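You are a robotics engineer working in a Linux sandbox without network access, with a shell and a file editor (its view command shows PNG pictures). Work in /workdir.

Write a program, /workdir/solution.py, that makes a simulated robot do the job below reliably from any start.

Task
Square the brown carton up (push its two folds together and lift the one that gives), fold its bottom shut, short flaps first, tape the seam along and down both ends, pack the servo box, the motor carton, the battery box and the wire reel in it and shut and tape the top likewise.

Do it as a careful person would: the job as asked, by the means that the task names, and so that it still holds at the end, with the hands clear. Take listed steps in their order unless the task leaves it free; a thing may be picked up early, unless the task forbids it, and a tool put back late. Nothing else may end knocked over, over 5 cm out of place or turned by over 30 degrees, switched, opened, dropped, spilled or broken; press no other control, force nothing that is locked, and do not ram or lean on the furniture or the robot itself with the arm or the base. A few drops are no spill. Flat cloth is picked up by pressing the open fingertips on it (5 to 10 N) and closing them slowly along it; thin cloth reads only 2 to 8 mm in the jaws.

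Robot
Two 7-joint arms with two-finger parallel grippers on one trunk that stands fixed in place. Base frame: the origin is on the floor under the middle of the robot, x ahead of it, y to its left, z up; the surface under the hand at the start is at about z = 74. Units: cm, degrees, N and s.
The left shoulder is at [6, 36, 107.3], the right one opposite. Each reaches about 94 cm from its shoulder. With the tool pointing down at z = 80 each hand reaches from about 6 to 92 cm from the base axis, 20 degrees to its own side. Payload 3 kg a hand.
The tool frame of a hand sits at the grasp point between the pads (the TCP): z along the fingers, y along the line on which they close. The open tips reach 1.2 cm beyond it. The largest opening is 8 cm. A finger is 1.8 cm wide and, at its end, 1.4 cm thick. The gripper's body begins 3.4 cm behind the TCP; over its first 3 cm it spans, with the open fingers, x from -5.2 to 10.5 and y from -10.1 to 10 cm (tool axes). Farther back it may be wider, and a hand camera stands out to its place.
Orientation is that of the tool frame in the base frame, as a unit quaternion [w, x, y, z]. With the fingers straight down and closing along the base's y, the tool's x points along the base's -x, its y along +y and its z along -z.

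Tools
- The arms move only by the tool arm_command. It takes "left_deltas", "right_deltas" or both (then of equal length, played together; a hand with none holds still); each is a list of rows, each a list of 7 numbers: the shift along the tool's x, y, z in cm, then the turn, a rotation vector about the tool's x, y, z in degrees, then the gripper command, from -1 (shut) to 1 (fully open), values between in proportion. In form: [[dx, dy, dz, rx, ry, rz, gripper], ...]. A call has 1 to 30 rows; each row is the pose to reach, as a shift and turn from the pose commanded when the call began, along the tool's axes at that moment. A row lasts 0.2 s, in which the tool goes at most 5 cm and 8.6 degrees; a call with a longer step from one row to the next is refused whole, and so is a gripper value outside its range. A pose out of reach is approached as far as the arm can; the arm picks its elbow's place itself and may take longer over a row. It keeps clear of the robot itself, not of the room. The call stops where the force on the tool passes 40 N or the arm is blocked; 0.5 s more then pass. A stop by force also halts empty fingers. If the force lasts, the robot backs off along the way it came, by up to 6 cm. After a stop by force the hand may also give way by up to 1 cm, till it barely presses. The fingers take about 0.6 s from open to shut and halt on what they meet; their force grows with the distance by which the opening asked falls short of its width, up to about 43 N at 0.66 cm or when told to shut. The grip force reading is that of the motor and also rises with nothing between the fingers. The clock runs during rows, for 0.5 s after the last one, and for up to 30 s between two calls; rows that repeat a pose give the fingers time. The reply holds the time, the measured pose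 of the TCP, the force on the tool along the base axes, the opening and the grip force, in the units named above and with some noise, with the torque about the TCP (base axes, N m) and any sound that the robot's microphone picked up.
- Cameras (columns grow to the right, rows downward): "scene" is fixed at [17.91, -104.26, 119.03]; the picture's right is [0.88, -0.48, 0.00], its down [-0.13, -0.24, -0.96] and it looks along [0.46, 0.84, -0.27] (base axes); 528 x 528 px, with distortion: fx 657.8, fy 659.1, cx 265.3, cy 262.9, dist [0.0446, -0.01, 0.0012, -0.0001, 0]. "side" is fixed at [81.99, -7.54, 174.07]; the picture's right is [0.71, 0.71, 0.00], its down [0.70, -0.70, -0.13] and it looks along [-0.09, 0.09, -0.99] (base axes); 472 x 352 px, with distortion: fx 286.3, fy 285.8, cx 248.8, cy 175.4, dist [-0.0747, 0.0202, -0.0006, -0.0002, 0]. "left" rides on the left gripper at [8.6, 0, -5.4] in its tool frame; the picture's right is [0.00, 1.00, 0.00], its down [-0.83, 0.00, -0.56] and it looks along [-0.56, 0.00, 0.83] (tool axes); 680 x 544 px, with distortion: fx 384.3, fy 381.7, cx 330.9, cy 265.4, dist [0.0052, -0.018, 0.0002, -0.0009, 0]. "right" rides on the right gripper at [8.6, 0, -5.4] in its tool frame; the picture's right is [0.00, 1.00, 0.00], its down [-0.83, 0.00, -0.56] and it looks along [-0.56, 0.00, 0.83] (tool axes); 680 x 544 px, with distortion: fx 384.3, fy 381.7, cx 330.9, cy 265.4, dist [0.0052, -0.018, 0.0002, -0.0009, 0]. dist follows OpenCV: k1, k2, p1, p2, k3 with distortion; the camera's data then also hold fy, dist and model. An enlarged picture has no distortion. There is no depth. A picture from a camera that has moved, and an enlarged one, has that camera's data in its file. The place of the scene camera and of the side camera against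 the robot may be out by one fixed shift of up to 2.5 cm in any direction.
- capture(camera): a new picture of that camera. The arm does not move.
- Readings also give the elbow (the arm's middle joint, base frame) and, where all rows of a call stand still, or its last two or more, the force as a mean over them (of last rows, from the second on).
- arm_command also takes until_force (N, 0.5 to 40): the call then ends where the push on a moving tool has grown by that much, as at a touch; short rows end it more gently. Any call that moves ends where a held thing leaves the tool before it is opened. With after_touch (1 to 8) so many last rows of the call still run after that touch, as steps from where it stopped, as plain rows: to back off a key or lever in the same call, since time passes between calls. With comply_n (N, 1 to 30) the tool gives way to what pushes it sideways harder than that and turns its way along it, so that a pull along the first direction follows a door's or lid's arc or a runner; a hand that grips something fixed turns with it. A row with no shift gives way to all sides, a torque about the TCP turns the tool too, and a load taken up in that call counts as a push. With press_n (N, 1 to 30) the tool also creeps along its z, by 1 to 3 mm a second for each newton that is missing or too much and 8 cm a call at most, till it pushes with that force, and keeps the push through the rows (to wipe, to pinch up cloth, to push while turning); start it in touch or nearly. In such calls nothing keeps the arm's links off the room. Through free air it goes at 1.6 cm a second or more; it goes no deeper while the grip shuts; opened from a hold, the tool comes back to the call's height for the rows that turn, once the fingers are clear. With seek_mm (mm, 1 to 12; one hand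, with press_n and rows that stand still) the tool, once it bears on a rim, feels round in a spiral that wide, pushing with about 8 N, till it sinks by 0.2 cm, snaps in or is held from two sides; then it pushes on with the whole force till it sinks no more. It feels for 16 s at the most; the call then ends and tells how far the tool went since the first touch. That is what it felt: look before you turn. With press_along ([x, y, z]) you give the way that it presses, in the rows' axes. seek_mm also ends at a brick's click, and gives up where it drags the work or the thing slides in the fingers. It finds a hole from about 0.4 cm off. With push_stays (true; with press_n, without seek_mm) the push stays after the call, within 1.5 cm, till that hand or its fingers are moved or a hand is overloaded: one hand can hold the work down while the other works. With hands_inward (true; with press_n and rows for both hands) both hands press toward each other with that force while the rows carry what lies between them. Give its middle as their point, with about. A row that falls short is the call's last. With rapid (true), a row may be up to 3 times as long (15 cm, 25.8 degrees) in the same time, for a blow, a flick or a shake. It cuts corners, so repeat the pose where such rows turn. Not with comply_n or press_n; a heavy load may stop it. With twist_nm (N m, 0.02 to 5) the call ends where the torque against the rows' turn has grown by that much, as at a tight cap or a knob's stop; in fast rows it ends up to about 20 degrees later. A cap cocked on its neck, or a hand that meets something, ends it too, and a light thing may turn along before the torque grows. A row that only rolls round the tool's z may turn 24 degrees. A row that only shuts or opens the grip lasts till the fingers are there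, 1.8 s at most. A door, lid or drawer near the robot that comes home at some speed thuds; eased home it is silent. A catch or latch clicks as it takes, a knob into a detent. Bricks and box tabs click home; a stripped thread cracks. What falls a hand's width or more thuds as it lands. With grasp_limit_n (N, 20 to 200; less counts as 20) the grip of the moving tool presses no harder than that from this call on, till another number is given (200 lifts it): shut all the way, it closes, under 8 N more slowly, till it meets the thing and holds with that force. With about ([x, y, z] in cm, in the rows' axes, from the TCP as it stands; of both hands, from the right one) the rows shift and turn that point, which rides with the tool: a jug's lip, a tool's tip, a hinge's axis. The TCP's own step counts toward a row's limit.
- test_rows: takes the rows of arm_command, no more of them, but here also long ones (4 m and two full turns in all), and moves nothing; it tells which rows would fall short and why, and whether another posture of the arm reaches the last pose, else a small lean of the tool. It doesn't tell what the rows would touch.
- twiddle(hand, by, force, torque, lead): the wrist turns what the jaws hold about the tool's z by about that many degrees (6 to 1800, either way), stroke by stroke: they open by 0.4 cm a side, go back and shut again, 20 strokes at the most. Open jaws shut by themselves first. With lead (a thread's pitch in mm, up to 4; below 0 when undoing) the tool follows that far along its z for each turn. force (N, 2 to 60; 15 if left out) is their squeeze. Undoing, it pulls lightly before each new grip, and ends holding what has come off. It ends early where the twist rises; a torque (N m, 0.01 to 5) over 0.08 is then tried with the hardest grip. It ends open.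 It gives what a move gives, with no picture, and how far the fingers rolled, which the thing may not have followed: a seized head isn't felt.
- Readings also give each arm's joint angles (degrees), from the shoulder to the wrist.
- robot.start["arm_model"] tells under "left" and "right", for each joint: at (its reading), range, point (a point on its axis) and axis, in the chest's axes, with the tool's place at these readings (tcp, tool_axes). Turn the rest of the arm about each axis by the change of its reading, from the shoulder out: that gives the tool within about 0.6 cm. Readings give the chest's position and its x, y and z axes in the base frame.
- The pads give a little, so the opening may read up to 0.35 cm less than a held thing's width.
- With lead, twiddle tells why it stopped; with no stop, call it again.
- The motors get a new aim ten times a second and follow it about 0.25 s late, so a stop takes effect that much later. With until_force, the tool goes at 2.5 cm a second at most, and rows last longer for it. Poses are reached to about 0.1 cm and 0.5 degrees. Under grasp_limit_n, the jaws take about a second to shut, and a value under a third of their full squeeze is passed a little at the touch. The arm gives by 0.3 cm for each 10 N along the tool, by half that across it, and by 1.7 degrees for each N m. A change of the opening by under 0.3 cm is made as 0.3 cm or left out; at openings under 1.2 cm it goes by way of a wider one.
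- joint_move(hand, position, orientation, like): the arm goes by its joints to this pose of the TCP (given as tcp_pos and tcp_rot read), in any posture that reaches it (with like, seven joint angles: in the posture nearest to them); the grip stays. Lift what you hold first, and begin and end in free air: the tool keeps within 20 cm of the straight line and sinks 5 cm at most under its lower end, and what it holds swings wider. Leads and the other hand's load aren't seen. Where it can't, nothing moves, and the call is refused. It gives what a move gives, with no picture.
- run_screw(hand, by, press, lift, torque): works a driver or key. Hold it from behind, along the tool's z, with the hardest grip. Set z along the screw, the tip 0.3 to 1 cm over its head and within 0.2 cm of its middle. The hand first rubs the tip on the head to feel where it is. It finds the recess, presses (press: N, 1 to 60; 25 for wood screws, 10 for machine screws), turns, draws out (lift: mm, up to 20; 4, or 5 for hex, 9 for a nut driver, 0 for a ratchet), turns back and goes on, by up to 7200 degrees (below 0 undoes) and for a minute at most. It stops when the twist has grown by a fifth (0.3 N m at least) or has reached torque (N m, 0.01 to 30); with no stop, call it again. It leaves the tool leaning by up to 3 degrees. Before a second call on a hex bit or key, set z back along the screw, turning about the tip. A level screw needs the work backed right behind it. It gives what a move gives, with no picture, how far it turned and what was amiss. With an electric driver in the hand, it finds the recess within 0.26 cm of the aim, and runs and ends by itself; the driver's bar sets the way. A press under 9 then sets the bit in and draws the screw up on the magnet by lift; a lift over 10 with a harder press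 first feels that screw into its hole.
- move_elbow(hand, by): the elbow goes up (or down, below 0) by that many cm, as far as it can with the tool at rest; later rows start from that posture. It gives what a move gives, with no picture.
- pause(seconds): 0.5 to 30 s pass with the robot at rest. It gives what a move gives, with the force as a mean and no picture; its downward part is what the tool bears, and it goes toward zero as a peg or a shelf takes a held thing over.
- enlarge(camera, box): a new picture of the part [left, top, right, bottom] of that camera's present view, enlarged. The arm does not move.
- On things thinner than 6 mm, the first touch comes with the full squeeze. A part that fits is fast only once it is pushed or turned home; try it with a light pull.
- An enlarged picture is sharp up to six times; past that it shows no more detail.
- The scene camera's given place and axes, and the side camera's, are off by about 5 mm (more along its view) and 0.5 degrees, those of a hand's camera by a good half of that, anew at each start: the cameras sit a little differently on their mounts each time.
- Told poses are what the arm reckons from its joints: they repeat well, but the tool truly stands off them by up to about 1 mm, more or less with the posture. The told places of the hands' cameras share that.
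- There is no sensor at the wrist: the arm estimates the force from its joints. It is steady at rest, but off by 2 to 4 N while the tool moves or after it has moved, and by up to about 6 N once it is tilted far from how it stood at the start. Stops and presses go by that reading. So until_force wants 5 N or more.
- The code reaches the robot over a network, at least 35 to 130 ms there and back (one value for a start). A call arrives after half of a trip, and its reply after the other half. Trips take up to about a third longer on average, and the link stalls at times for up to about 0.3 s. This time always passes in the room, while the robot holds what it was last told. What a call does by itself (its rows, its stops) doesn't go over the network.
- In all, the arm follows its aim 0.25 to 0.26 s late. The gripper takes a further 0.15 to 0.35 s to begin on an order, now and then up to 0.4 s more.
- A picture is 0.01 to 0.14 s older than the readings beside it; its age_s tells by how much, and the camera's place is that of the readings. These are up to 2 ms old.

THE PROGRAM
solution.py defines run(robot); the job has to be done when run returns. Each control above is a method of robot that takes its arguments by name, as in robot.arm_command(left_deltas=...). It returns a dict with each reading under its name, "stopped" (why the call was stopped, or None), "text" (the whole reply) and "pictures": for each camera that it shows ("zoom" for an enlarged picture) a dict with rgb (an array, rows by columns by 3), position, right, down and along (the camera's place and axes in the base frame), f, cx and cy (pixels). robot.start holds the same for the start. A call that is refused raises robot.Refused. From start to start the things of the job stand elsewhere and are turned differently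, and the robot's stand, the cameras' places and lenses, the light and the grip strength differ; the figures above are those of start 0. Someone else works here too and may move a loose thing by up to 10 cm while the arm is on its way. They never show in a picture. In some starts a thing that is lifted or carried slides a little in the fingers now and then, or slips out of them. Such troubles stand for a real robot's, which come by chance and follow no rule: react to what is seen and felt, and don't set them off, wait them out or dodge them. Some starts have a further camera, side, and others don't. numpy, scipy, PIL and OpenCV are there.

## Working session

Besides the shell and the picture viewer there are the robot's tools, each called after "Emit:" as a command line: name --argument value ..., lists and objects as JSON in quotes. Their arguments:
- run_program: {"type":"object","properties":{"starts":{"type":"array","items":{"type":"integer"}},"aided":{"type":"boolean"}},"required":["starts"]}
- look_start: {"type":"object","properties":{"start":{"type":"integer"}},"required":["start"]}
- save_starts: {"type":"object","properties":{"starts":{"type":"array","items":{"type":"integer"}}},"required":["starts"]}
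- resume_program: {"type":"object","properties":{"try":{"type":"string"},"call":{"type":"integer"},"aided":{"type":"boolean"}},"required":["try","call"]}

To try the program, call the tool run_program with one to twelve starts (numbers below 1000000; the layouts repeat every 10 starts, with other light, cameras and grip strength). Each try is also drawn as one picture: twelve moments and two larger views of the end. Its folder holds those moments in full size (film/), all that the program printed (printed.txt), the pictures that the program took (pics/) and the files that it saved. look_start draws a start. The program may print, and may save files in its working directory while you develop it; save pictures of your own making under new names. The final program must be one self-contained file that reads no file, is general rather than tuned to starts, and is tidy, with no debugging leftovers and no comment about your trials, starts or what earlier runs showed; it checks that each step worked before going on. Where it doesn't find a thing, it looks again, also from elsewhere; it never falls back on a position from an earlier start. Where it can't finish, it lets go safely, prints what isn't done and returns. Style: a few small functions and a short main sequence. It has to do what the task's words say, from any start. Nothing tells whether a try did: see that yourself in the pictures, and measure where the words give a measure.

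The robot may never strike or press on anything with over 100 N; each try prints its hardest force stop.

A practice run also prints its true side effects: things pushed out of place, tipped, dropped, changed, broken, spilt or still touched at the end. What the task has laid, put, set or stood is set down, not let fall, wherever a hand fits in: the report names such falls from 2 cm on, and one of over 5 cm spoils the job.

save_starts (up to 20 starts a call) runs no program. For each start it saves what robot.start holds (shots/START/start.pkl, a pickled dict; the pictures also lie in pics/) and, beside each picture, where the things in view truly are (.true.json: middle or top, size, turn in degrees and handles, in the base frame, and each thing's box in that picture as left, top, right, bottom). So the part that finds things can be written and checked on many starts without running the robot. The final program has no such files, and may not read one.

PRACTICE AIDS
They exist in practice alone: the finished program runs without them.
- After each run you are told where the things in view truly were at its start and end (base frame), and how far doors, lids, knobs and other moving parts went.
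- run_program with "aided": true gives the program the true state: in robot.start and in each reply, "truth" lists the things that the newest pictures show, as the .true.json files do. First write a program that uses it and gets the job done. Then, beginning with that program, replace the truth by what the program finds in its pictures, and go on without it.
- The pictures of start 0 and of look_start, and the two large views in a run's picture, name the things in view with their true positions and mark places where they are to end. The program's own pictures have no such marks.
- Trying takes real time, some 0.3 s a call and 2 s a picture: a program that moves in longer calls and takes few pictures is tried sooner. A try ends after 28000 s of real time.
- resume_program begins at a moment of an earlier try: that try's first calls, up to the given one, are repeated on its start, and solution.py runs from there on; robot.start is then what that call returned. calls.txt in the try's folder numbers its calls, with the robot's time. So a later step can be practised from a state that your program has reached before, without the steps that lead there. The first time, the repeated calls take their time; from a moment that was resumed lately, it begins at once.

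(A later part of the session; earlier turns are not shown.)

```bash
cd /workdir && sed -n 1,420p dev/main.py
```

```text
"""Squares up a flat carton, shuts and tapes its bottom, packs four parts and shuts and tapes its top.

Units are cm, degrees and N. Poses are 4 x 4 matrices. The carton's own frame has its origin in the
middle of the walls, x across the seam, y along the seam and z through the tube.
"""
from collections import namedtuple
from contextlib import suppress
from functools import partial

import cv2
import numpy as np
from numpy.linalg import inv, norm
from scipy.optimize import minimize
from scipy.spatial.transform import Rotation

X, Y, Z = np.eye(3)
HANDS = ("left", "right")
SIDES = (1, -1)
TABLE = 74.0
TRIES = 6

LONG, SHORT, CARD, FLAP = 22.0, 15.0, 0.35, 7.4
SHORT_HINGE, LONG_HINGE = 4.65, 5.1
TOP = LONG_HINGE + CARD / 2
ON_FLAPS = 12.6
WORK_X, WORK_YAW = 64.5, 70
SHOULDER = {"left": np.array([6, 36, 107.3]), "right": np.array([6, -36, 107.3])}
POSTURE = {"left": [20, 0, 0, 100, 10, 73, -56], "right": [9, -5, 0, 106, 11, 75, -68],
           "pinch": [20, 5, 30, 145, -110, 70, 70]}

TIP, TIP_EDGE, CAMERA = (0, 0, 1.2), (0.9, 0, 1.2), (8.6, 0, -5.4)

# Points of the tape gun as it lies on its plate, in a frame on the table with x toward its nose.
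HANDLE_END, HANDLE, HUB = np.array([(-14, -1.85, 2.9), (-3.2, -1.85, 2.9), (3.7, 0.85, 5.35)])
ROLLER, NOSE = np.array([(14.15, -5.05, 2.9), (15.3, 0, 0)])
HANDLE_WIDTH, ROLL_RADIUS = 2.2, 5.35

# Hue range and range of colour strength, after white balance.
LABELLED = {"orange": (45, 80, 0.3, 9), "red": (-15, 25, 0.3, 9), "green": (130, 170, 0.2, 9), "blue": (-160, -100, 0.2, 9)}
COLOURS = {"card": (35, 90, 0.19, 0.6), "gun": (-15, 25, 0.22, 9), **LABELLED}

# The parts go in two stacks. edge: where a part's outer end lies across the carton; bed: the height it
# rests on; grip_tilt and tilt: how far the hand is tilted to take it and to set it down.
Part = namedtuple("Part", "name colour size edge bed grip_tilt tilt")
PARTS = [Part("servo box", "blue", (6.2, 4.4, 3.4), 7.3, 0.8, 10, 22),
         Part("motor carton", "green", (7.2, 4.0, 3.0), -7.4, 0.5, 18, 26),
         Part("battery box", "orange", (6.4, 3.6, 3.2), -6.8, 3.5, 10, 14),
         Part("wire reel", "red", (5.0, 5.0, 3.2), 6.5, 4.2, 10, 14)]


class Stuck(Exception):
    """A step did not work."""


def expect(fine, trouble):
    if not fine:
        raise Stuck(trouble)


# ---------------------------------------------------------------- geometry

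def rot(axis, angle):
    return Rotation.from_rotvec(np.multiply(axis, angle), degrees=True).as_matrix()


def rotvec(matrix):
    return Rotation.from_matrix(matrix[:3, :3]).as_rotvec(degrees=True)


def down(yaw):
    """Fingers straight down; at yaw 0 the camera is on the robot's side and looks ahead."""
    return rot(Z, yaw) @ np.diag([-1.0, 1.0, -1.0])


def pose(position=(0, 0, 0), turn=np.eye(3)):
    matrix = np.eye(4)
    matrix[:3, :3], matrix[:3, 3] = turn, position
    return matrix


def placed(position, turn, point):
    """The pose, turned so, whose own point lies at the position."""
    return pose(position - turn @ point, turn)


def raised(frame, height):
    return pose(height * Z) @ frame


def carried(frame, points):
    return np.asarray(points) @ frame[:3, :3].T + frame[:3, 3]


def blend(a, b, share):
    position = (1 - share) * a[:3, 3] + share * b[:3, 3]
    return pose(position, a[:3, :3] @ rot(rotvec(inv(a) @ b), share))


def apart(a, b):
    """Distance and angle between two poses."""
    return np.array([norm(a[:3, 3] - b[:3, 3]), norm(rotvec(inv(a) @ b))])


def yaw_of(frame):
    return np.degrees(np.arctan2(frame[1, 0], frame[0, 0]))


def in_reach(hand, goal, pivot=TIP):
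    """The goal, leant about a point of the tool as far as it takes to bring the wrist within the arm's reach."""
    spot = carried(goal, pivot)
    axis = np.cross(spot - SHOULDER[hand], Z)
    for angle in np.arange(0, 40, 0.5):
        leant = placed(spot, rot(axis / norm(axis), angle) @ goal[:3, :3], pivot)
        x, y, z = carried(inv(leant), SHOULDER[hand])
        if np.hypot(np.hypot(x, y) - 8.8, z + 21) < 70:
            break
    return leant


# ---------------------------------------------------------------- arms

class Arms:
    """Keeps track of the commanded poses and turns way points into rows."""

    def __init__(self, robot):
        self.robot, self.now, self.sounds = robot, dict(robot.start), []
        self.aim = {hand: self.tcp(hand) for hand in HANDS}
        self.gap = dict.fromkeys(HANDS, 8.0)
        self.camera_offset = {hand: np.zeros(3) for hand in HANDS}

    def call(self, control, **arguments):
        try:
            reply = getattr(self.robot, control)(**arguments)
        except self.robot.Refused as refusal:
            raise Stuck(f"{control} was refused: {refusal}")
        self.now.update(reply)
        self.sounds += str(reply.get("heard", "")).split(", ")
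        return reply

    def tcp(self, hand):
        turn = Rotation.from_quat(np.roll(self.now[hand + "_tcp_rot"], -1))
        return pose(self.now[hand + "_tcp_pos"], turn.as_matrix())

    def force(self, hand):
        return np.array(self.now[hand + "_force"])

    def opening(self, hand):
        return self.now[hand + "_finger_gap"]

    def view(self, hand):
        return View(self.call("capture", camera=hand)["pictures"][hand], self.aim[hand][:3, :3] @ self.camera_offset[hand])

    def follow(self, hands, way, gap=None, step=4.0, turn=7.5, **options):
        """Takes the hands along a way: for each point of it, one pose a hand. Tells whether a touch ended it."""
        rows, start = [], [self.aim[hand] for hand in hands]
        for goal, opening in zip(way, np.broadcast_to(gap, len(way))):
            goal = list(map(in_reach, hands, goal))
            count = int(max(np.max(apart(a, b) / (step, turn)) for a, b in zip(start, goal))) + 1
            rows += [[blend(a, b, (i + 1) / count) for a, b in zip(start, goal)] + [opening] for i in range(count)]
            start = goal
        return any(self.play(hands, rows[i:i + 30], options) for i in range(0, len(rows), 30))

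    def play(self, hands, rows, options):
        deltas = {hand + "_deltas": [] for hand in hands}
        for *goals, opening in rows:
            for hand, goal in zip(hands, goals):
                self.gap[hand] = self.gap[hand] if opening is None else min(opening, 8)
                shift = inv(self.aim[hand]) @ goal
                deltas[hand + "_deltas"].append(np.r_[shift[:3, 3], rotvec(shift), self.gap[hand] / 4 - 1].tolist())
        reply = self.call("arm_command", **deltas, **options)
        cut_short = reply["stopped"] or "out of reach" in reply["text"]
        for hand, goal in zip(hands, rows[-1]):
            distance = apart(goal, self.tcp(hand))[0]
            astray = distance > 0.3 + 0.08 * norm(self.force(hand))
            self.aim[hand] = self.tcp(hand) if cut_short or astray else goal
        if reply["stopped"]:
            expect("until_force" in options, reply["stopped"])
            return True
        expect(all(apart(goal, self.aim[hand])[0] < 2 for hand, goal in zip(hands, rows[-1])), "a pose is out of reach")
        return False

    def both(self, *way, **options):
        return self.follow(HANDS, way, **options)

    def move(self, hand, *way, **options):
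        return self.follow([hand], [[goal] for goal in way], **options)

    def grip(self, hand, gap, **options):
        self.move(hand, self.aim[hand], gap=gap, **options)

    def settle(self, hand, goal, posture):
        """Goes to the goal by the joints, to end in a known posture."""
        quaternion = np.roll(Rotation.from_matrix(goal[:3, :3]).as_quat(), 1)
        self.call("joint_move", hand=hand, position=goal[:3, 3].tolist(), orientation=quaternion.tolist(), like=posture)
        self.aim[hand] = goal

    def tuck(self):
        """Swings the left elbow in, away from the wall, while the hand stays."""
        joints = self.now["left_joint angles"]
        self.settle("left", self.aim["left"], [42, joints[1], -42, *joints[3:]])


# ---------------------------------------------------------------- seeing

class View:
    """A picture of a hand camera, white-balanced and split into hue and colour strength."""

    def __init__(self, picture, offset):
        lens = np.array([[picture["f"], 0, picture["cx"]], [0, picture.get("fy", picture["f"]), picture["cy"]], [0, 0, 1]])
        rgb = cv2.undistort(picture["rgb"], lens, np.array(picture.get("dist", np.zeros(5))))
        red, green, blue = cv2.split(np.log(cv2.GaussianBlur(np.float32(rgb), (0, 0), 1) + 8))
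        tint = red - green + 1j * (green - blue)
        grey = abs(tint) < 0.22
        tint -= np.median(tint.real[grey]) + 1j * np.median(tint.imag[grey])
        self.hue, self.strength, self.brightness = np.angle(tint, deg=True), abs(tint), green
        self.eye = picture["position"] + offset
        self.matrix = lens @ np.array([picture["right"], picture["down"], picture["along"]])

    def mask(self, colour):
        low, high, weak, strong = COLOURS[colour]
        return (low < self.hue) & (self.hue < high) & (weak < self.strength) & (self.strength < strong)

    def evidence(self, colour, solids):
        """1 where a thing of that colour shows near the solids, 0 on what may hide the carton, -1 elsewhere."""
        shown, coloured = self.mask(colour), self.strength > 0.3
        behind = self.brightness[(cv2.dilate(self.outline(solids), np.ones((51, 51))) > 0) & ~coloured]
        if colour in LABELLED and behind.size:
            shown |= self.brightness > np.percentile(behind, 40) + 0.38
        return np.where(shown, 1, np.where(coloured & (colour == "card"), 0, -1)).astype(np.float32)

    def pixels(self, points):
        rays = (points - self.eye) @ self.matrix.T
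        return rays[..., :2] / np.maximum(rays[..., 2:], 1)

    def outline(self, solids):
        """The pixels that these convex solids cover."""
        image = np.zeros(self.hue.shape, np.uint8)
        for solid in solids:
            cv2.fillConvexPoly(image, cv2.convexHull(np.int32(16 * self.pixels(solid))), 1, shift=4)
        return image

    def blob(self, colour, spot, radius):
        """The points, at the height of the spot, of the largest patch of the colour around it."""
        mask = self.mask(colour) if colour == "card" else self.mask(colour) & ~self.mask("card")
        mask = cv2.morphologyEx(np.uint8(mask), cv2.MORPH_OPEN, np.ones((3, 3)))
        _, labels = cv2.connectedComponents(cv2.dilate(mask, np.ones((11, 11))))
        rays = np.column_stack([columns, rows, np.ones_like(rows)]) @ inv(self.matrix).T
        points = self.eye + rays * (spot[2] - self.eye[2]) / np.minimum(rays[:, 2:], -1e-3)
        near = norm(points - spot, axis=1) < radius
        labels = labels[rows, columns]
        return points[near & (labels == np.bincount(labels[near], minlength=1).argmax())]


def fit(views, colour, shape, guesses, steps):
    """Finds the numbers for which shape(*numbers) covers the colour best. Returns them and the overlap, 0 to 1."""
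    evidence = [view.evidence(colour, shape(*guesses[0])) for view in views]
    smooth = [cv2.GaussianBlur(image, (0, 0), 1.5) for image in evidence]

    def misfit(scaled):
        solids = shape(*scaled * steps)
        return -sum(cv2.sumElems(image * view.outline(solids))[0] for view, image in zip(views, smooth))

    best = min(np.divide(guesses, steps), key=misfit)
    for size in (2, -1, 0.5):
        for axis in np.eye(len(steps)):
            best = min((best + jump * axis for jump in (0, -1, 1, -3, 3, -6, 6)), key=misfit)
        simplex = best + size * np.eye(len(steps) + 1, len(steps), -1)
        best = minimize(misfit, best, method="Nelder-Mead",
                        options={"initial_simplex": simplex, "xatol": 0.03, "fatol": np.inf}).x
    shared = either = 1
    for view, image in zip(views, evidence):
        inside = view.outline(shape(*best * steps))
        around = cv2.dilate(inside, np.ones((31, 31))) > inside
        shared += np.sum((image > 0) & (inside > 0))
        either += np.sum((image != 0) & (inside > 0)) + np.sum((image > 0) & around)
    return best * steps, shared / (either + 200)


def block(size, middle=(0, 0, 0)):
    return middle + np.array([(x, y, z) for x in SIDES for y in SIDES for z in SIDES]) * size / 2


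def drum(size, middle=(0, 0, 0)):
    ring = np.exp(2j * np.pi * np.arange(24) / 24)
    return middle + np.array([(p.real, p.imag, z) for p in ring for z in SIDES]) * size / 2


def carton_shape(corner, lower=0, shorts=0, left=0, right=0):
    """The carton's twelve panels, given the angle of its corners and how far the lower and the upper flaps are folded in."""
    along, across = LONG / 2 * Y, SHORT / 2 * rot(Z, corner - 90) @ X
    walls = [(along, -across, SHORT_HINGE, shorts), (-along, across, SHORT_HINGE, shorts),
             (across, along, LONG_HINGE, left), (-across, -along, LONG_HINGE, right)]
    panels, low = [], np.radians(lower)
    for middle, edge, hinge, high in walls:
        out, high = np.cross(edge, Z) / norm(edge), np.radians(high)
        profile = middle + out * CARD / 2 + [-hinge * Z - FLAP * (np.cos(low) * Z + np.sin(low) * out), -hinge * Z,
                                             hinge * Z, hinge * Z + FLAP * (np.cos(high) * Z - np.sin(high) * out)]
        for i, inset in enumerate((0.5, 0, 0.5)):
            half = edge * (1 - inset / norm(edge))
            panels.append(np.vstack([profile[i:i + 2] + half, profile[i:i + 2] - half]))
    return np.array(panels)


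def viewpoint(hand, target, distance, tilt, yaw=75):
    """A pose in which the hand's camera, facing inward, has the target in the clear upper part of its picture."""
    focus = CAMERA + distance * rot(Y, -21) @ Z
    return in_reach(hand, placed(target, down(-yaw if hand == "left" else yaw) @ rot(Y, tilt), focus), focus)


# ---------------------------------------------------------------- finding

Carton = namedtuple("Carton", "frame corner shorts longs views")


def rest(arms, place):
    """Takes the hands to where their cameras see the place from both sides."""
    homes = [viewpoint(hand, place + 8 * Z, 51, -12) for hand in HANDS]
    if any(apart(home, arms.aim[hand]).max() > 0.01 for hand, home in zip(HANDS, homes)):
        arms.both(homes, gap=8)
        for hand, home in zip(HANDS, homes):
            arms.settle(hand, home, POSTURE[hand])


def find_carton(arms, place, shape, guesses, steps):
    """Fits shape(x, y, ...) to the carton; where it does not fit, looks again from elsewhere."""
    for shift in (0, 10, -10):
        spot = place + shift * Y
        rest(arms, spot)
        views = [arms.view(hand) for hand in HANDS]
        points = np.vstack([view.blob("card", spot + 6 * Z, 32) for view in views])
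        if len(points) > 5000:
            x, y, _ = points.mean(axis=0)
            numbers, overlap = fit(views, "card", shape, [(x, y, *guess) for guess in guesses], (1, 1, *steps))
            if overlap > 0.88:
                return numbers, views
    raise Stuck("the carton is not seen lying or standing as it should")


def on_long_wall(corner):
    """The carton's frame when it lies flat or open, in a frame on the table under its middle, x along the tube."""
    return pose((CARD + SHORT / 2 * abs(np.sin(np.radians(corner)))) * Z, rot(Y, -90))


def lying_shape(corner):
    return carried(on_long_wall(corner), carton_shape(corner))


def find_lying(arms, place):
    def shape(x, y, yaw, corner):
        return carried(pose((x, y, TABLE), rot(Z, yaw)), lying_shape(corner))

    guesses = [(yaw, corner) for yaw in range(-30, 31, 15) for corner in (3, 45, 90)]
    (x, y, yaw, corner), views = find_carton(arms, place, shape, guesses, (3, 4))
    return Carton(pose((x, y, TABLE), rot(Z, yaw)), corner, 0, 0, views)


def find_standing(arms, place, height):
    """The carton upright with its middle at that height: on its open flaps, or on its shut bottom."""
    def shape(x, y, yaw, corner, *upper):
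        frame = pose((x, y, TABLE + height), rot(Z, yaw))
        return carried(frame, carton_shape(corner, 0 if height == ON_FLAPS else 90, *np.minimum(upper, 90)))

    flaps = [(0, 0), (80, 0), (80, 50), (-15, -65), (80, -65)]
    guesses = [(WORK_YAW + yaw, 90, shorts, longs, longs) for yaw in range(-80, 81, 20) for shorts, longs in flaps]
    (x, y, yaw, corner, shorts, *longs), views = find_carton(arms, place, shape, guesses, (3, 3, 8, 8, 8))
    return Carton(pose((x, y, TABLE + height), rot(Z, yaw)), corner, shorts, longs, views)


def fit_form(view, colour, solids, middle):
    """Fits solids that lie on the table, one of them near the middle. Returns their frame and the overlap."""
    def frame(x, y, turn):
        return pose((x, y, TABLE), rot(Z, turn))

    guesses = [(*(middle - rot(Z, turn) @ solid.mean(axis=0))[:2], turn) for solid in solids for turn in range(-180, 180, 10)]
    numbers, overlap = fit([view], colour, lambda *at: [carried(frame(*at), solid) for solid in solids], guesses, (0.5, 0.5, 5))
    return frame(*numbers), overlap


def find_thing(arms, hand, name, colour, forms, spots, distance):
    """Searches round the spots in turn and takes a last look from right above the thing.

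    The forms pair each way of lying, the usual one first, with the solids that then show. Returns the frame and the way.
    """
    for spot in spots:
        for height in (45, distance, distance, distance):
            target = np.array([*spot, TABLE + 2.5])
            arms.move(hand, viewpoint(hand, target, height, 17), gap=8)
            view = arms.view(hand)
            points = view.blob(colour, target, height / 2)
            if len(points) < 100:
                break
            fits = [(*fit_form(view, colour, solids, points.mean(axis=0)), way) for way, solids in forms]
            frame, overlap, way = max(fits, key=lambda found: found[1] + 0.08 * (found is fits[0]))
            if height == distance and overlap > 0.6 and norm(frame[:2, 3] - spot) < 2.5:
                return frame, way
            spot = frame[:2, 3]
    raise Stuck(f"the {name} is not found")


def shift_of(arms, hands, colour, solids, frame):
    """How far a thing now shows from where it was found."""
    def shape(x, y):
        return [carried(frame, solid) + (x, y, 0) for solid in solids]

    shift, overlap = fit([arms.view(hand) for hand in hands], colour, shape, [(0, 0)], (0.4, 0.4))
    expect(overlap > 0.4, "a thing is no longer where it was found")
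    return shift


def calibrate(arms, hand, colour, solids, frame, distance):
    """Looks at a thing from two sides, which shows how far the camera sits off its told place."""
    shifts, turns = [], []
    for yaw in (60, 180):
        arms.move(hand, viewpoint(hand, frame[:3, 3] + 2.5 * Z, distance, 17, yaw))
        shifts.append(shift_of(arms, [hand], colour, solids, frame))
        turns.append(arms.aim[hand][:2, :2])
    offset = np.linalg.solve(turns[0] - turns[1], shifts[1] - shifts[0])
    expect(norm(offset) < 1, "two looks at a thing disagree")
    arms.camera_offset[hand][:2] += offset
```

```bash
cd /workdir && sed -n 420,960p dev/main.py
```

```text
    arms.camera_offset[hand][:2] += offset


def gun_solids():
    """The red pieces of the tape gun: its handle and its hub."""
    return [block((13, 2.1, 3.1), (-8.8, -1.85, 2.9)), drum((7.3, 7.3, 0), HUB)]


def find_gun(arms):
    """Returns the gun's frame and its face: 1 on its plate, -1 with the plate on top, 0 standing on its roll."""
    handle, hub = gun_solids()
    edge = placed((HUB[0], 0, ROLL_RADIUS), rot(Y, -21) @ rot(X, -90), (*HUB[:2], HANDLE[2]))
    forms = [(1, [handle, hub]), (-1, [block((11, 2.1, 3.1), (-9.8, 1.85, 2.3)), hub[hub[:, 1] > 2.3] * (1, -1, 1)]),
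             (0, [carried(edge, handle)]), (0, [carried(edge, handle), carried(edge, hub)])]
    return find_thing(arms, "right", "tape gun", "gun", forms, [(72, -38), (66, -55), (68, -22), (86, -22)], 32)


def part_solids(size):
    return [(drum if size[0] == size[1] else block)(size, (0, 0, 0.4 + size[2] / 2))]


def find_part(arms, part):
    """Returns the part's frame and its length, width and height as it lies."""
    a, b, c = part.size
    forms = [(size, part_solids(size)) for size in ((a, b, c), (a, c, b), (b, c, a))]
    return find_thing(arms, "left", part.name, part.colour, forms, [(74, 32), (64, 28), (74, 12), (62, 14)], 22)


def survey(arms):
    """Calibrates the hand cameras. Returns a work place with room between the tape gun and the parts, and the gun's frame."""
    gun, _ = find_gun(arms)
    calibrate(arms, "right", "gun", gun_solids(), gun, 32)
    frame, size, part = min(((*find_part(arms, part), part) for part in PARTS), key=lambda found: found[0][1, 3])
    arms.tuck()
    calibrate(arms, "left", part.colour, part_solids(size), frame, 22)
    return np.array([WORK_X, min(max(-6, gun[1, 3] + 30), frame[1, 3] - 29.5), TABLE]), gun


# ---------------------------------------------------------------- squaring the carton up

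def bring(arms, place):
    """Slides the flat carton to the place under the fingertips of both hands."""
    def hands(frame, lift):
        return [frame @ placed((-1, y, z + lift), down(0), TIP) for y, z in ((15.2, 0.55), (-8, 0.8))]

    carton, goal = find_lying(arms, place), pose(place - 3 * X)
    if carton.corner > 15 or all(apart(carton.frame, goal) < (1.5, 5)):
        return True
    arms.both(hands(carton.frame, 12), hands(carton.frame, 2), gap=3)
    arms.both(*[hands(blend(carton.frame, goal, share), 0) for share in np.linspace(0, 1, 6)], step=0.6)
    arms.both(hands(goal, 12))


def drawn_in(corner):
    """Where the middle of the lower long wall is kept while the carton opens."""
    return np.interp(corner, (20, 75), (SHORT / 2, 0))


def on_folds(frame, corner, squeeze, rock=None, lift=None):
    """Both hands with a fingertip's edge in the two folds, when the carton is open by that corner angle.

    The carton is rocked up about the lower crease between the folds and drawn to the right as it opens.
    """
    rock = np.interp(corner, (30, 90, 145), (0, 30, 42)) if rock is None else rock
    lift = np.interp(corner, (8, 30), (0.1, 0.8)) if lift is None else lift
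    crease = np.array([0, drawn_in(corner) - LONG / 2, CARD + lift])
    left, right = crease + LONG * rot(X, rock) @ Y, crease - SHORT * rot(X, rock - corner) @ Y
    inward = squeeze * (right - left) / norm(right - left)
    left_tilt = np.interp(corner - rock, (8, 45, 60, 103), (10, 25, 38, 75))
    right_tilt = np.interp(corner, (2, 10, 60), (12, 20, 35))
    return [frame @ placed(left + inward, rot(X, -left_tilt) @ down(90), TIP_EDGE),
            frame @ placed(right - inward, rot(X, right_tilt) @ down(-90), TIP_EDGE)]


def square_up(arms, place):
    """Pushes the two folds together, lifts the right one and bends the creases past square until they stay."""
    def squeeze(corner):
        return np.interp(corner, (10, 30, 90), (0.9, 0.55, 0.35))

    def opened(corners):
        return [on_folds(frame, corner, squeeze(corner)) for corner in corners]

    carton = find_lying(arms, place)
    if abs(carton.corner - 90) < 20:
        return True
    start = carton.corner if carton.corner > 8 else 1.25
    frame = carton.frame @ pose((SHORT / 2 * np.cos(np.radians(start)) - drawn_in(start)) * Y)
    beside = on_folds(frame, start, -0.8, 0, 0.1)
    arms.both([raised(hand, 12) for hand in beside], gap=4)
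    arms.tuck()
    arms.both([raised(hand, 3) for hand in beside])
    expect(norm(shift_of(arms, HANDS, "card", lying_shape(start), carton.frame)) < 1.2, "the carton has been moved")
    arms.both(beside, step=0.6)
    arms.both(on_folds(frame, start, squeeze(start), 0, 0.1), step=0.3)
    corners = np.linspace(start, 132, 23)
    arms.both(*opened(corners[1:3]), step=1)
    expect((arms.force("left") - arms.force("right")) @ frame[:3, 1] > 8, "the fingers have slipped off the folds")
    arms.both(*opened(corners[3:]), step=1)
    arms.call("pause", seconds=15)
    way_back = zip(np.interp(range(11), (0, 5, 10), (105, 105, 88)), np.interp(range(11), (0, 5, 10), (33, 15, 6)))
    arms.both(*opened(np.linspace(132, 105, 6)[1:]), *[on_folds(frame, a, 0.3, rock, 0.2) for a, rock in way_back], step=0.8)
    left, right = arms.aim["left"], arms.aim["right"]
    clear = [pose(frame[:3, :3] @ (0, 2.5, 0)) @ left, pose(frame[:3, :3] @ (0, -2, 1.5)) @ right]
    arms.both(clear, step=0.6)
    arms.both([pose(clear[0][:3, 3] + (0, 3, 26), down(60)), pose(clear[1][:3, 3] + (0, -3, 14), down(-60))])


def carry_by_flap(arms, start, way, corner):
    """Pinches the long flap at the open end, takes the tube from its frame along the way and sets it down."""
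    expect(abs(corner - 90) < 25, "the tube is not square")
    pinch = pose(SHORT / 2 * rot(Z, corner - 90) @ X + (CARD / 2, 0, 10.4), down(90))
    before = start @ pinch @ pose(-6 * Z)
    arms.move("left", pose((56, 30, TABLE + 40), down(-45)))
    arms.settle("right", raised(before, 15), POSTURE["right" if start[2, 2] > 0.5 else "pinch"])
    arms.move("right", before, gap=4)
    arms.move("right", start @ pinch, step=2)
    arms.grip("right", 0, grasp_limit_n=200)
    expect(0.05 < arms.opening("right") < 0.8, "the flap is not in the fingers")
    arms.move("right", *[frame @ pinch for frame in (raised(start, 2), *way)], step=2, turn=6)
    arms.move("right", raised(arms.aim["right"], -2.3), until_force=5)
    arms.grip("right", 4)
    arms.move("right", raised(arms.aim["right"], 9))


def stand_up(arms, place):
    """Stands the tube on its top flaps at the place; one that has slipped on the way may stand already."""
    shares, upright = np.linspace(0, 1, 9), pose(place + ON_FLAPS * Z)
    goal = upright @ pose(turn=rot(Z, WORK_YAW - 180))
    try:
        tube = find_lying(arms, place)
        start = tube.frame @ on_long_wall(tube.corner)
        way = [raised(blend(start, upright, s), 7 * np.sin(np.pi * (0.85 * s + 0.1)) + 2 * s) for s in shares]
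    except Stuck:
        tube = find_standing(arms, place, ON_FLAPS)
        start = upright = pose(tube.frame[:3, 3], rot(Z, (yaw_of(tube.frame) + 170) % 180 - 170))
        way = []
    carry_by_flap(arms, start, way + [raised(blend(upright, goal, s), 2) for s in shares], tube.corner)
    frame = find_standing(arms, place, ON_FLAPS).frame
    expect(norm(frame[:2, 3] - place[:2]) < 3 and abs(yaw_of(frame) - WORK_YAW) < 10, "the tube is not at its place")
    return True


# ---------------------------------------------------------------- folding

def on_flap(out, angle, radius, off):
    """A point at that radius on the upper flap that faces out, folded in by the angle, and so far off its outside."""
    half, hinge = (LONG / 2, SHORT_HINGE) if out[1] else (SHORT / 2, LONG_HINGE)
    sine, cosine = np.sin(np.radians(angle)), np.cos(np.radians(angle))
    return out * (half + CARD / 2 - radius * sine + off * cosine) + Z * (hinge + radius * cosine + off * sine)


def at_shorts(frame, angle, radius, off, gap):
    """Both hands with their inner finger at a short flap each."""
    tilt = np.interp(angle, (30, 70), (0, 8))
    return [frame @ placed(on_flap(side * Y, angle, radius, off), rot(X, -side * tilt) @ down(90 + 90 * side),
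                           (0, gap / 2 + 0.7, 0.5)) for side in SIDES]


def fold_shorts(arms, carton):
    """Bends the short flaps far in, so that they spring back to level."""
    def gap(angle):
        return np.interp(angle, (-15, 60), (2, 8))

    def hands(angle, lift=0):
        radius = np.interp(angle, (-50, -15, 40, 110, 148), (7.5, 5.5, 5.5, 4.2, 3.6))
        return at_shorts(raised(carton.frame, lift), angle, radius, 0.95, gap(angle))

    angles = np.linspace(min(carton.shorts, 0) - 15, 148, 19)
    arms.both(hands(angles[0], 8), hands(angles[0]), gap=2)
    arms.both(*map(hands, angles), gap=gap(angles), step=1.2)
    arms.call("pause", seconds=8)
    arms.both(*map(hands, np.linspace(148, 70, 5)), hands(70, 10), step=2)


def spread_shorts(arms, place):
    """Bends the short top flaps outward, out of the way of the wrist."""
    def hands(angle, lift=0):
        return at_shorts(raised(carton.frame, lift), angle, 6, -0.95, 8)

    carton = find_standing(arms, place, TOP)
    if carton.shorts < -12:
        return True
    arms.both(hands(10, 8), gap=8)
    arms.both(hands(10), step=2)
    arms.both(*map(hands, np.linspace(10, -64, 9)), step=1.2)
    arms.call("pause", seconds=4)
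    arms.both(*map(hands, (-45, -25, -5)), hands(-5, 8), step=2)


def at_long(frame, side, point, tilt):
    """A hand, camera outward and tilted so, with its fingertips at the point, mirrored to its own side."""
    return frame @ placed(point * (side, 1, 1), rot(Y, side * tilt) @ down(90 + 90 * side), (0, 0, 0.3))


def fold_longs(arms, carton):
    """Folds both long flaps down and holds them there, so that they spring back only to a low roof.

    Spread flaps would shove the light carton about, so the left one goes first and then holds it down.
    """
    def hands(angles, shift=0):
        return [at_long(carton.frame, side, on_flap(X, a, np.interp(a, (-70, -40, 30, 80), (7.5, 6, 6, 4.6)), 1.2) + shift,
                        np.interp(a, (-60, -12, 0, 70), (28, 8, 8, 28))) for side, a in zip(SIDES, angles)]

    start = np.full(2, min(*carton.longs, 0) - 14)
    stages = [(-15, -22), (30, -22), (60, -35), (85, -50), (97, -50), (97, 70)] if start[0] < -45 else []
    stages = [start, *stages, (93, 93)]
    arms.both(hands(start, 3 * X + 9 * Z), hands(start), gap=5)
    for a, b in zip(stages, stages[1:]):
        arms.both(*map(hands, np.linspace(a, b, int(np.abs(np.subtract(a, b)).max() / 8) + 2)[1:]), step=1.2)
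    arms.call("pause", seconds=8)
    arms.both(*[hands((a, a)) for a in (70, 50, 30)], hands((20, 20), 8 * (X + Z)), step=2)


def fold_shut(arms, place, height):
    """Folds the upper flaps, the short ones first; the long ones would jam on a short one that stays too high."""
    before = find_standing(arms, place, height)
    if np.mean(before.longs) > 32:
        return True
    fold_shorts(arms, before)
    carton = find_standing(arms, place, height)
    slid = (inv(before.frame) @ carton.frame)[1, 3]
    expect(carton.shorts > 20 and abs(slid) < 0.55, "the short flaps are not folded evenly")
    fold_longs(arms, carton)


def spread_longs(arms, place):
    """Bends the long top flaps outward, so that a hand can go down into the carton."""
    def hands(angle, radius, lift=0):
        point = on_flap(X, angle, radius, -1.2) + lift * Z
        return [at_long(carton.frame, side, point, np.interp(angle, (-90, 0), (-5, 12))) for side in SIDES]

    carton = find_standing(arms, place, TOP)
    if max(carton.longs) < -55:
        return True
    arms.both(hands(8, 6.3, 9), gap=5)
    arms.both(hands(8, 6.3), step=2)
    arms.both(*[hands(a, np.interp(a, (-80, -20), (5.5, 6.3))) for a in np.linspace(8, -116, 15)], step=1.2)
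    arms.call("pause", seconds=5)
    arms.both(*[hands(a, 5.5) for a in (-90, -65, -40)], hands(-40, 5.5, 10), step=2)


def turn_over(arms, place):
    """Takes the carton by its long walls between the fingertips of both hands and rolls it onto its bottom."""
    def hands(frame, tilt, across, lift=0):
        edge = 0.9 * np.sign(tilt)
        return [raised(frame @ placed((side * across, 0, -edge - 1), np.column_stack([-Z, -side * Y, -side * X])
                                      @ rot(Y, -tilt), (edge, 0, 1.2)), lift) for side in SIDES]

    def rolled(share):
        aloft = blend(raised(start, 6.5), pose(place + (ON_FLAPS + 6.5) * Z, rot(Z, WORK_YAW)), share)
        return hands(aloft @ pose(turn=rot(X, 180 * share)), 26 * share - 13, 7.2)

    start = find_standing(arms, place, ON_FLAPS).frame
    end = pose(place + TOP * Z, rot(Z, WORK_YAW) @ rot(X, 180))
    arms.both(hands(start, -60, 20, 14), gap=8)
    arms.tuck()
    arms.both(hands(start, -28, 11), hands(start, -13, 9.3))
    arms.both(hands(start, -13, 7.2), step=0.5)
    arms.both(rolled(0), step=1.5)
    arms.both(*[rolled(share) for share in np.linspace(0, 1, 25)])
    arms.both(hands(end, 13, 7.2, 1.7), step=1.5)
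    arms.both(hands(end, 13, 7.2), step=0.5)
    arms.both(hands(end, 13, 10, 0.2), step=1)
    arms.both(hands(end, 60, 18, 19), [pose(place + (-4, 22 * side, 36), down(0)) for side in SIDES])
    find_standing(arms, place, TOP)
    return True


# ---------------------------------------------------------------- taping

def with_roller(frame, along, height, lean):
    """The right hand's pose that has the gun's roller over the seam's line, so high above the carton's top."""
    turn = rot(X, -lean) @ np.column_stack([-Z, -Y, -X])
    return frame @ placed((0, along, TOP + height), turn, ROLLER) @ pose(HANDLE, down(0))


def run_gun(arms, frame, *way, **options):
    """Moves the roller through (along, height, lean) points. Returns what is heard meanwhile."""
    arms.sounds.clear()
    arms.move("right", *[with_roller(frame, *point) for point in way], **options)
    expect(abs(arms.opening("right") - HANDLE_WIDTH) < 0.3, "the gun does not sit in the fingers")
    return list(arms.sounds)


def creep(arms, frame, start, towards):
    """Takes the roller in small steps from the start until the tape takes. Returns its place for a firm press."""
    for point in start + np.outer(np.arange(0, 2.7, 0.25), towards):
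        if "rip" in run_gun(arms, frame, point, step=0.5):
            return point + 0.2 * np.array(towards)
    raise Stuck("the tape does not take on the card")


def lay_tape(arms, frame):
    """Runs the gun up the far end, along the seam and down the near end, while the left hand holds the flaps."""
    def on_seam(height):
        return frame @ placed((0, 5, TOP + height), rot(X, -20) @ down(-90), TIP_EDGE)

    def on_side(across, height):
        return frame @ placed((across, 0, TOP + height), rot(Y, 40) @ down(180), TIP_EDGE)

    roll = partial(run_gun, arms, frame)
    arms.move("left", on_seam(10), gap=8)
    arms.tuck()
    arms.move("left", on_seam(6))
    arms.move("left", on_seam(2.5), on_seam(-0.5), gap=(8, 6), step=1)
    roll((-14.5, -4.55, -22), step=2)
    far, _, _ = creep(arms, frame, (-13.55, -4.55, -22), (1, 0, 0))
    creep(arms, frame, (far, -1.5, -22), (1, 0, 0))
    roll((far - 0.3, 0, -22), (far - 0.3, 2, -22), (-10.3, 2, -22), step=0.5)
    _, top, _ = creep(arms, frame, (-10.3, 1.75, -22), (0, -1, 0))
    roll((-9.5, top, -22), (-7, top, -22), step=0.5)
    arms.move("left", on_seam(5), blend(on_seam(6), on_side(12, 6), 0.6), on_side(10, 5), on_side(5.5, 2))
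    arms.move("left", on_side(5.5, -0.6), step=1)
    roll((-2, top, -12), (11, top, -8), (14.2, top, 0), step=1)
    roll((14.2, 0.3, 60), (14.2, -1.6, 62), step=1, turn=5)
    near, _, _ = creep(arms, frame, (13.55, -1.6, 62), (-1, 0, 0))
    creep(arms, frame, (near, -4.15, 62), (-1, 0, 0))
    expect("snap" in roll((near + 0.2, -4.15, 38), step=0.5, turn=3), "the tape is not cut")
    roll((16, -4, 40), step=1)
    arms.move("left", on_side(5.5, 5), on_side(12, 10))
    roll((16, 0, 15))


def tape_contrast(arms, frame):
    """Looks from both ends at points along the strip: by how much their colour is stronger than the card beside them."""
    arms.both([frame @ pose((0, 16 * side, TOP + 13), down(-90 * side)) for side in SIDES], gap=8)
    line = [(LONG / 2 + CARD, TOP - depth) for depth in (4.5, 1.5)] + [(along, TOP) for along in (9, 6, 3, 0)]
    contrast = []
    for view, side in zip(map(arms.view, HANDS), SIDES):
        points = carried(frame, [[(across, side * along, z) for across in (-5.5, -1, 1, 5.5)] for along, z in line])
        strength = cv2.remap(cv2.blur(view.strength, (5, 5)), np.float32(view.pixels(points)), None, cv2.INTER_LINEAR)
        contrast.append(strength[:, 1:3].max(axis=1) - strength[:, ::3].mean(axis=1))
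    return np.array(contrast)


def grip_handle(arms, hold, squeeze):
    expect(not arms.move("right", hold, until_force=15), "the way to the gun's handle is blocked")
    arms.grip("right", 0, grasp_limit_n=squeeze)
    expect(abs(arms.opening("right") - HANDLE_WIDTH) < 0.3, "the gun's handle is not in the fingers")


def release_handle(arms, hold):
    arms.move("right", raised(hold, -0.2), until_force=8)
    arms.grip("right", 6)
    arms.move("right", raised(hold, 15))


def drag_gun(arms, frame, top, slide):
    """Presses on top of the gun's roll, with the camera away from the carton, and slides it."""
    local = carried(inv(frame), top)
    inward = frame[:3, :3] @ (np.clip(local, (-7, -11, 0), (7, 11, 0)) - local)
    press = placed(top, down(np.degrees(np.arctan2(inward[1], inward[0]))) @ rot(Y, -10), TIP)
    arms.move("right", raised(press, 18), gap=0)
    expect(arms.move("right", raised(press, -1), until_force=8), "the gun is not under the fingers")
    arms.move("right", pose(slide) @ arms.aim["right"], step=1, press_n=9)
    arms.move("right", raised(arms.aim["right"], 18))


def handle_arc(gun, face, yaw, lean=0):
    """The right hand's way as it raises the handle's end and the gun stays on its nose; it leans as it rises."""
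    return [gun @ pose(NOSE + rot(Y, pitch) @ (HANDLE_END * (1, face, 1) - NOSE), rot(Y, -lean * pitch) @ down(yaw))
            for pitch in range(0, 81, 10)]


def lay_home(arms, up, back):
    """Lifts a fallen gun by the handle's end till it hangs from a light grip, and lays it down along another arc."""
    arms.move("right", raised(up[0], 20), raised(up[0], 6), gap=6)
    grip_handle(arms, up[0], 20)
    halfway = pose((up[-1][:3, 3] + back[-1][:3, 3]) / 2, down(60))
    arms.move("right", *up, *[raised(hand, 6) for hand in (up[-1], halfway, back[-1])], *back[:0:-1], step=2, turn=5)
    release_handle(arms, back[0])


def take_gun(arms, frame, home):
    """Grips the gun's handle and returns its frame. A fallen gun is tipped flat, slid clear and laid as it was."""
    for _ in range(8):
        gun, face = find_gun(arms)
        hold, hub = gun @ pose(HANDLE, down(0)), carried(gun, HUB * (1, face, 1))
        slide = (WORK_X + 2, frame[1, 3] - 39, hub[2]) - hub
        if face > 0 and apart(gun, home)[1] < 40 and gun[0, 3] < 86 and gun[1, 3] < frame[1, 3] - 23:
            arms.move("right", raised(hold, 14), raised(hold, 7), gap=6)
            expect(norm(shift_of(arms, ["right"], "gun", gun_solids(), gun)) < 1, "the tape gun has been moved")
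            grip_handle(arms, hold, 200)
            return gun
        if face == 0:
            drag_gun(arms, frame, hub + ROLL_RADIUS * Z, gun[:3, 1] * np.copysign(6, slide @ gun[:3, 1]))
        elif norm(slide) > 4.5:
            drag_gun(arms, frame, hub, slide)
        else:
            turned = not -60 < yaw_of(gun) < 120
            lay_home(arms, handle_arc(gun, face, 180 * turned), handle_arc(home, 1, 180 * (turned != (face < 0)), 0.6))
    raise Stuck("the tape gun does not lie as it should")


def nose_low(gun):
    """The right hand's way as it raises the handle and draws the gun back; lifted level, the gun would sag in the grip."""
    end = (min(WORK_X - gun[0, 3], 0), 0, 0.3)
    return [pose(np.multiply(end, share)) @ gun @ placed(NOSE, rot(Y, 36 * share), NOSE) @ pose(HANDLE, down(0))
            for share in np.linspace(0, 1, 7)]


def tape(arms, place, height, home):
    """Tapes the upper seam and lays the gun back."""
    carton = find_standing(arms, place, height)
    if np.mean(carton.longs) > 56 and tape_contrast(arms, carton.frame).min() > 0.08:
        return True
    rest(arms, place)
    gun, far = take_gun(arms, carton.frame, home), with_roller(carton.frame, -16, -4, -22)
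    upended = pose((74, -38, TABLE + 26), with_roller(carton.frame, 0, 0, 0)[:3, :3])
    try:
        arms.move("right", *nose_low(gun), upended, raised(far, 3) @ pose(-15 * Z), far)
        lay_tape(arms, carton.frame)
    finally:
        if arms.opening("right") > 1:
            above, back = raised(arms.aim["right"], 8), nose_low(home)
            arms.move("right", above, raised(upended, above[2, 3] - upended[2, 3]), upended, *back[:0:-1])
            release_handle(arms, back[0])


# ---------------------------------------------------------------- packing

def grasps(part, frame, size):
    """The left hand's poses on a part, the best first, each with its opening and how far it is off the part's middle."""
    out = frame[:3, 3] - SHOULDER["left"]
    bearing = np.degrees(np.arctan2(out[1], out[0]))
    least = bearing + np.interp(norm(out[:2]), (60, 68), (-135, -185))
    along = bearing - 90 if size[0] == size[1] else yaw_of(frame)
    for quarter, room, off in ((0, 2.2, 0), (1, 1.4, 0), (0, 1.2, 1.3), (0, 1.2, -1.3)):
        top = pose(frame[:3, 3] + (size[2] + 0.1) * Z, down(least + (along + 90 * quarter - least) % 180))
        yield in_reach("left", top @ pose(off * X, rot(Y, part.grip_tilt))), size[1 - quarter] + room, off


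def take_part(arms, part):
    """Grips a part where its neighbours leave room. Returns the hand's pose there and the part's corners in its frame."""
    frame, size = find_part(arms, part)
    arms.tuck()
    for grasp, gap, off in grasps(part, frame, size):
        arms.move("left", raised(grasp, 12), raised(grasp, 5), gap=gap)
        expect(norm(shift_of(arms, ["left"], part.colour, part_solids(size), frame)) < 0.6, f"the {part.name} has been moved")
        if not arms.move("left", grasp, until_force=8):
            arms.grip("left", 0, grasp_limit_n=20)
            expect(arms.opening("left") > 2.5, f"the {part.name} is not in the fingers")
            return grasp, block(size, (-off, 0, size[2] / 2 - 0.3)) @ rot(Y, np.degrees(np.arcsin(grasp[2, 0])))
        arms.move("left", raised(grasp, 12), pose(raised(grasp, 12)[:3, 3], down(-75)))
    raise Stuck(f"the way to the {part.name} is blocked")


def set_down(arms, goal):
    """Lowers the left hand's part until it bears, and lets go."""
    arms.move("left", raised(goal, -3.5), until_force=6)
    arms.grip("left", arms.opening("left") + 1.5)


def pack(arms, place, part):
    """Puts a part in its place in the carton, flush with a long wall."""
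    def off_bed(outward, height):
        return pose(carton.frame[:3, :3] @ (side * outward, 0, height)) @ bed

    carton, side = find_standing(arms, place, TOP), np.sign(part.edge)
    if any(len(view.blob(part.colour, carton.frame[:3, 3], 10)) > 150 for view in carton.views):
        return True
    grasp, held = take_part(arms, part)
    turn = down(90 + 90 * side) @ rot(Y, part.tilt)
    corners = held @ turn.T
    bed = carton.frame @ pose((part.edge - side * np.max(side * corners[:, 0]), 0, part.bed - TOP - corners[:, 2].min()), turn)
    aside = pose(carton.frame[:3, 3] + (-4, 26, 20), down(-60))
    arms.move("left", raised(grasp, 10), aside, off_bed(-2, 18))
    if arms.move("left", off_bed(-1.5, 4.8), off_bed(0.3, 4.5), off_bed(0, 4), until_force=10):
        arms.move("left", off_bed(-2, 18), aside, raised(grasp, 10), raised(grasp, 3))
        set_down(arms, grasp)
        raise Stuck("the way into the carton is blocked")
    set_down(arms, bed)
    arms.move("left", off_bed(-1, 5), off_bed(-2, 18), step=2)


# ---------------------------------------------------------------- the job

def withdraw(arms):
    """Lets go and takes the hands back, up and apart."""
    for hand, side in zip(HANDS, SIDES):
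        arms.aim[hand] = arms.tcp(hand)
        back = arms.aim[hand] @ pose(-2 * Z)
        with suppress(Stuck):
            arms.grip(hand, arms.opening(hand) + 2)
            arms.move(hand, back, raised(back, max(0, TABLE + 36 - back[2, 3])), step=2)
        with suppress(Stuck):
            arms.settle(hand, pose((56, 30 * side, TABLE + 42), down(-45 * side)), POSTURE[hand])


def carry_out(arms, name, step, *details):
    """Repeats a step until it reports what it has seen done."""
    for _ in range(TRIES):
        try:
            result = step(arms, *details)
            if result is not None:
                return result
        except Stuck as trouble:
            print(f"{name}: {trouble}")
            withdraw(arms)
    raise Stuck(name)


def plan(place, gun):
    """The steps in their order: a name, a function and what it is given."""
    return [("bring the carton within reach", bring, place),
            ("square the carton up", square_up, place),
            ("stand it bottom up", stand_up, place),
            ("fold the bottom shut", fold_shut, place, ON_FLAPS),
            ("tape the bottom", tape, place, ON_FLAPS, gun),
            ("turn the carton over", turn_over, place),
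            ("spread the long top flaps", spread_longs, place),
            ("spread the short top flaps", spread_shorts, place),
            *[(f"pack the {part.name}", pack, place, part) for part in PARTS],
            ("fold the top shut", fold_shut, place, TOP),
            ("tape the top", tape, place, TOP, gun)]


def run(robot):
    arms, steps = Arms(robot), [("the whole job",)]
    try:
        steps = plan(*carry_out(arms, "find the tape gun and the parts", survey))
        while steps:
            carry_out(arms, *steps[0])
            steps.pop(0)
        print("Done: the carton is packed and taped.")
    except Stuck:
        withdraw(arms)
        print("Not done:", "; ".join(name for name, *_ in steps))
```

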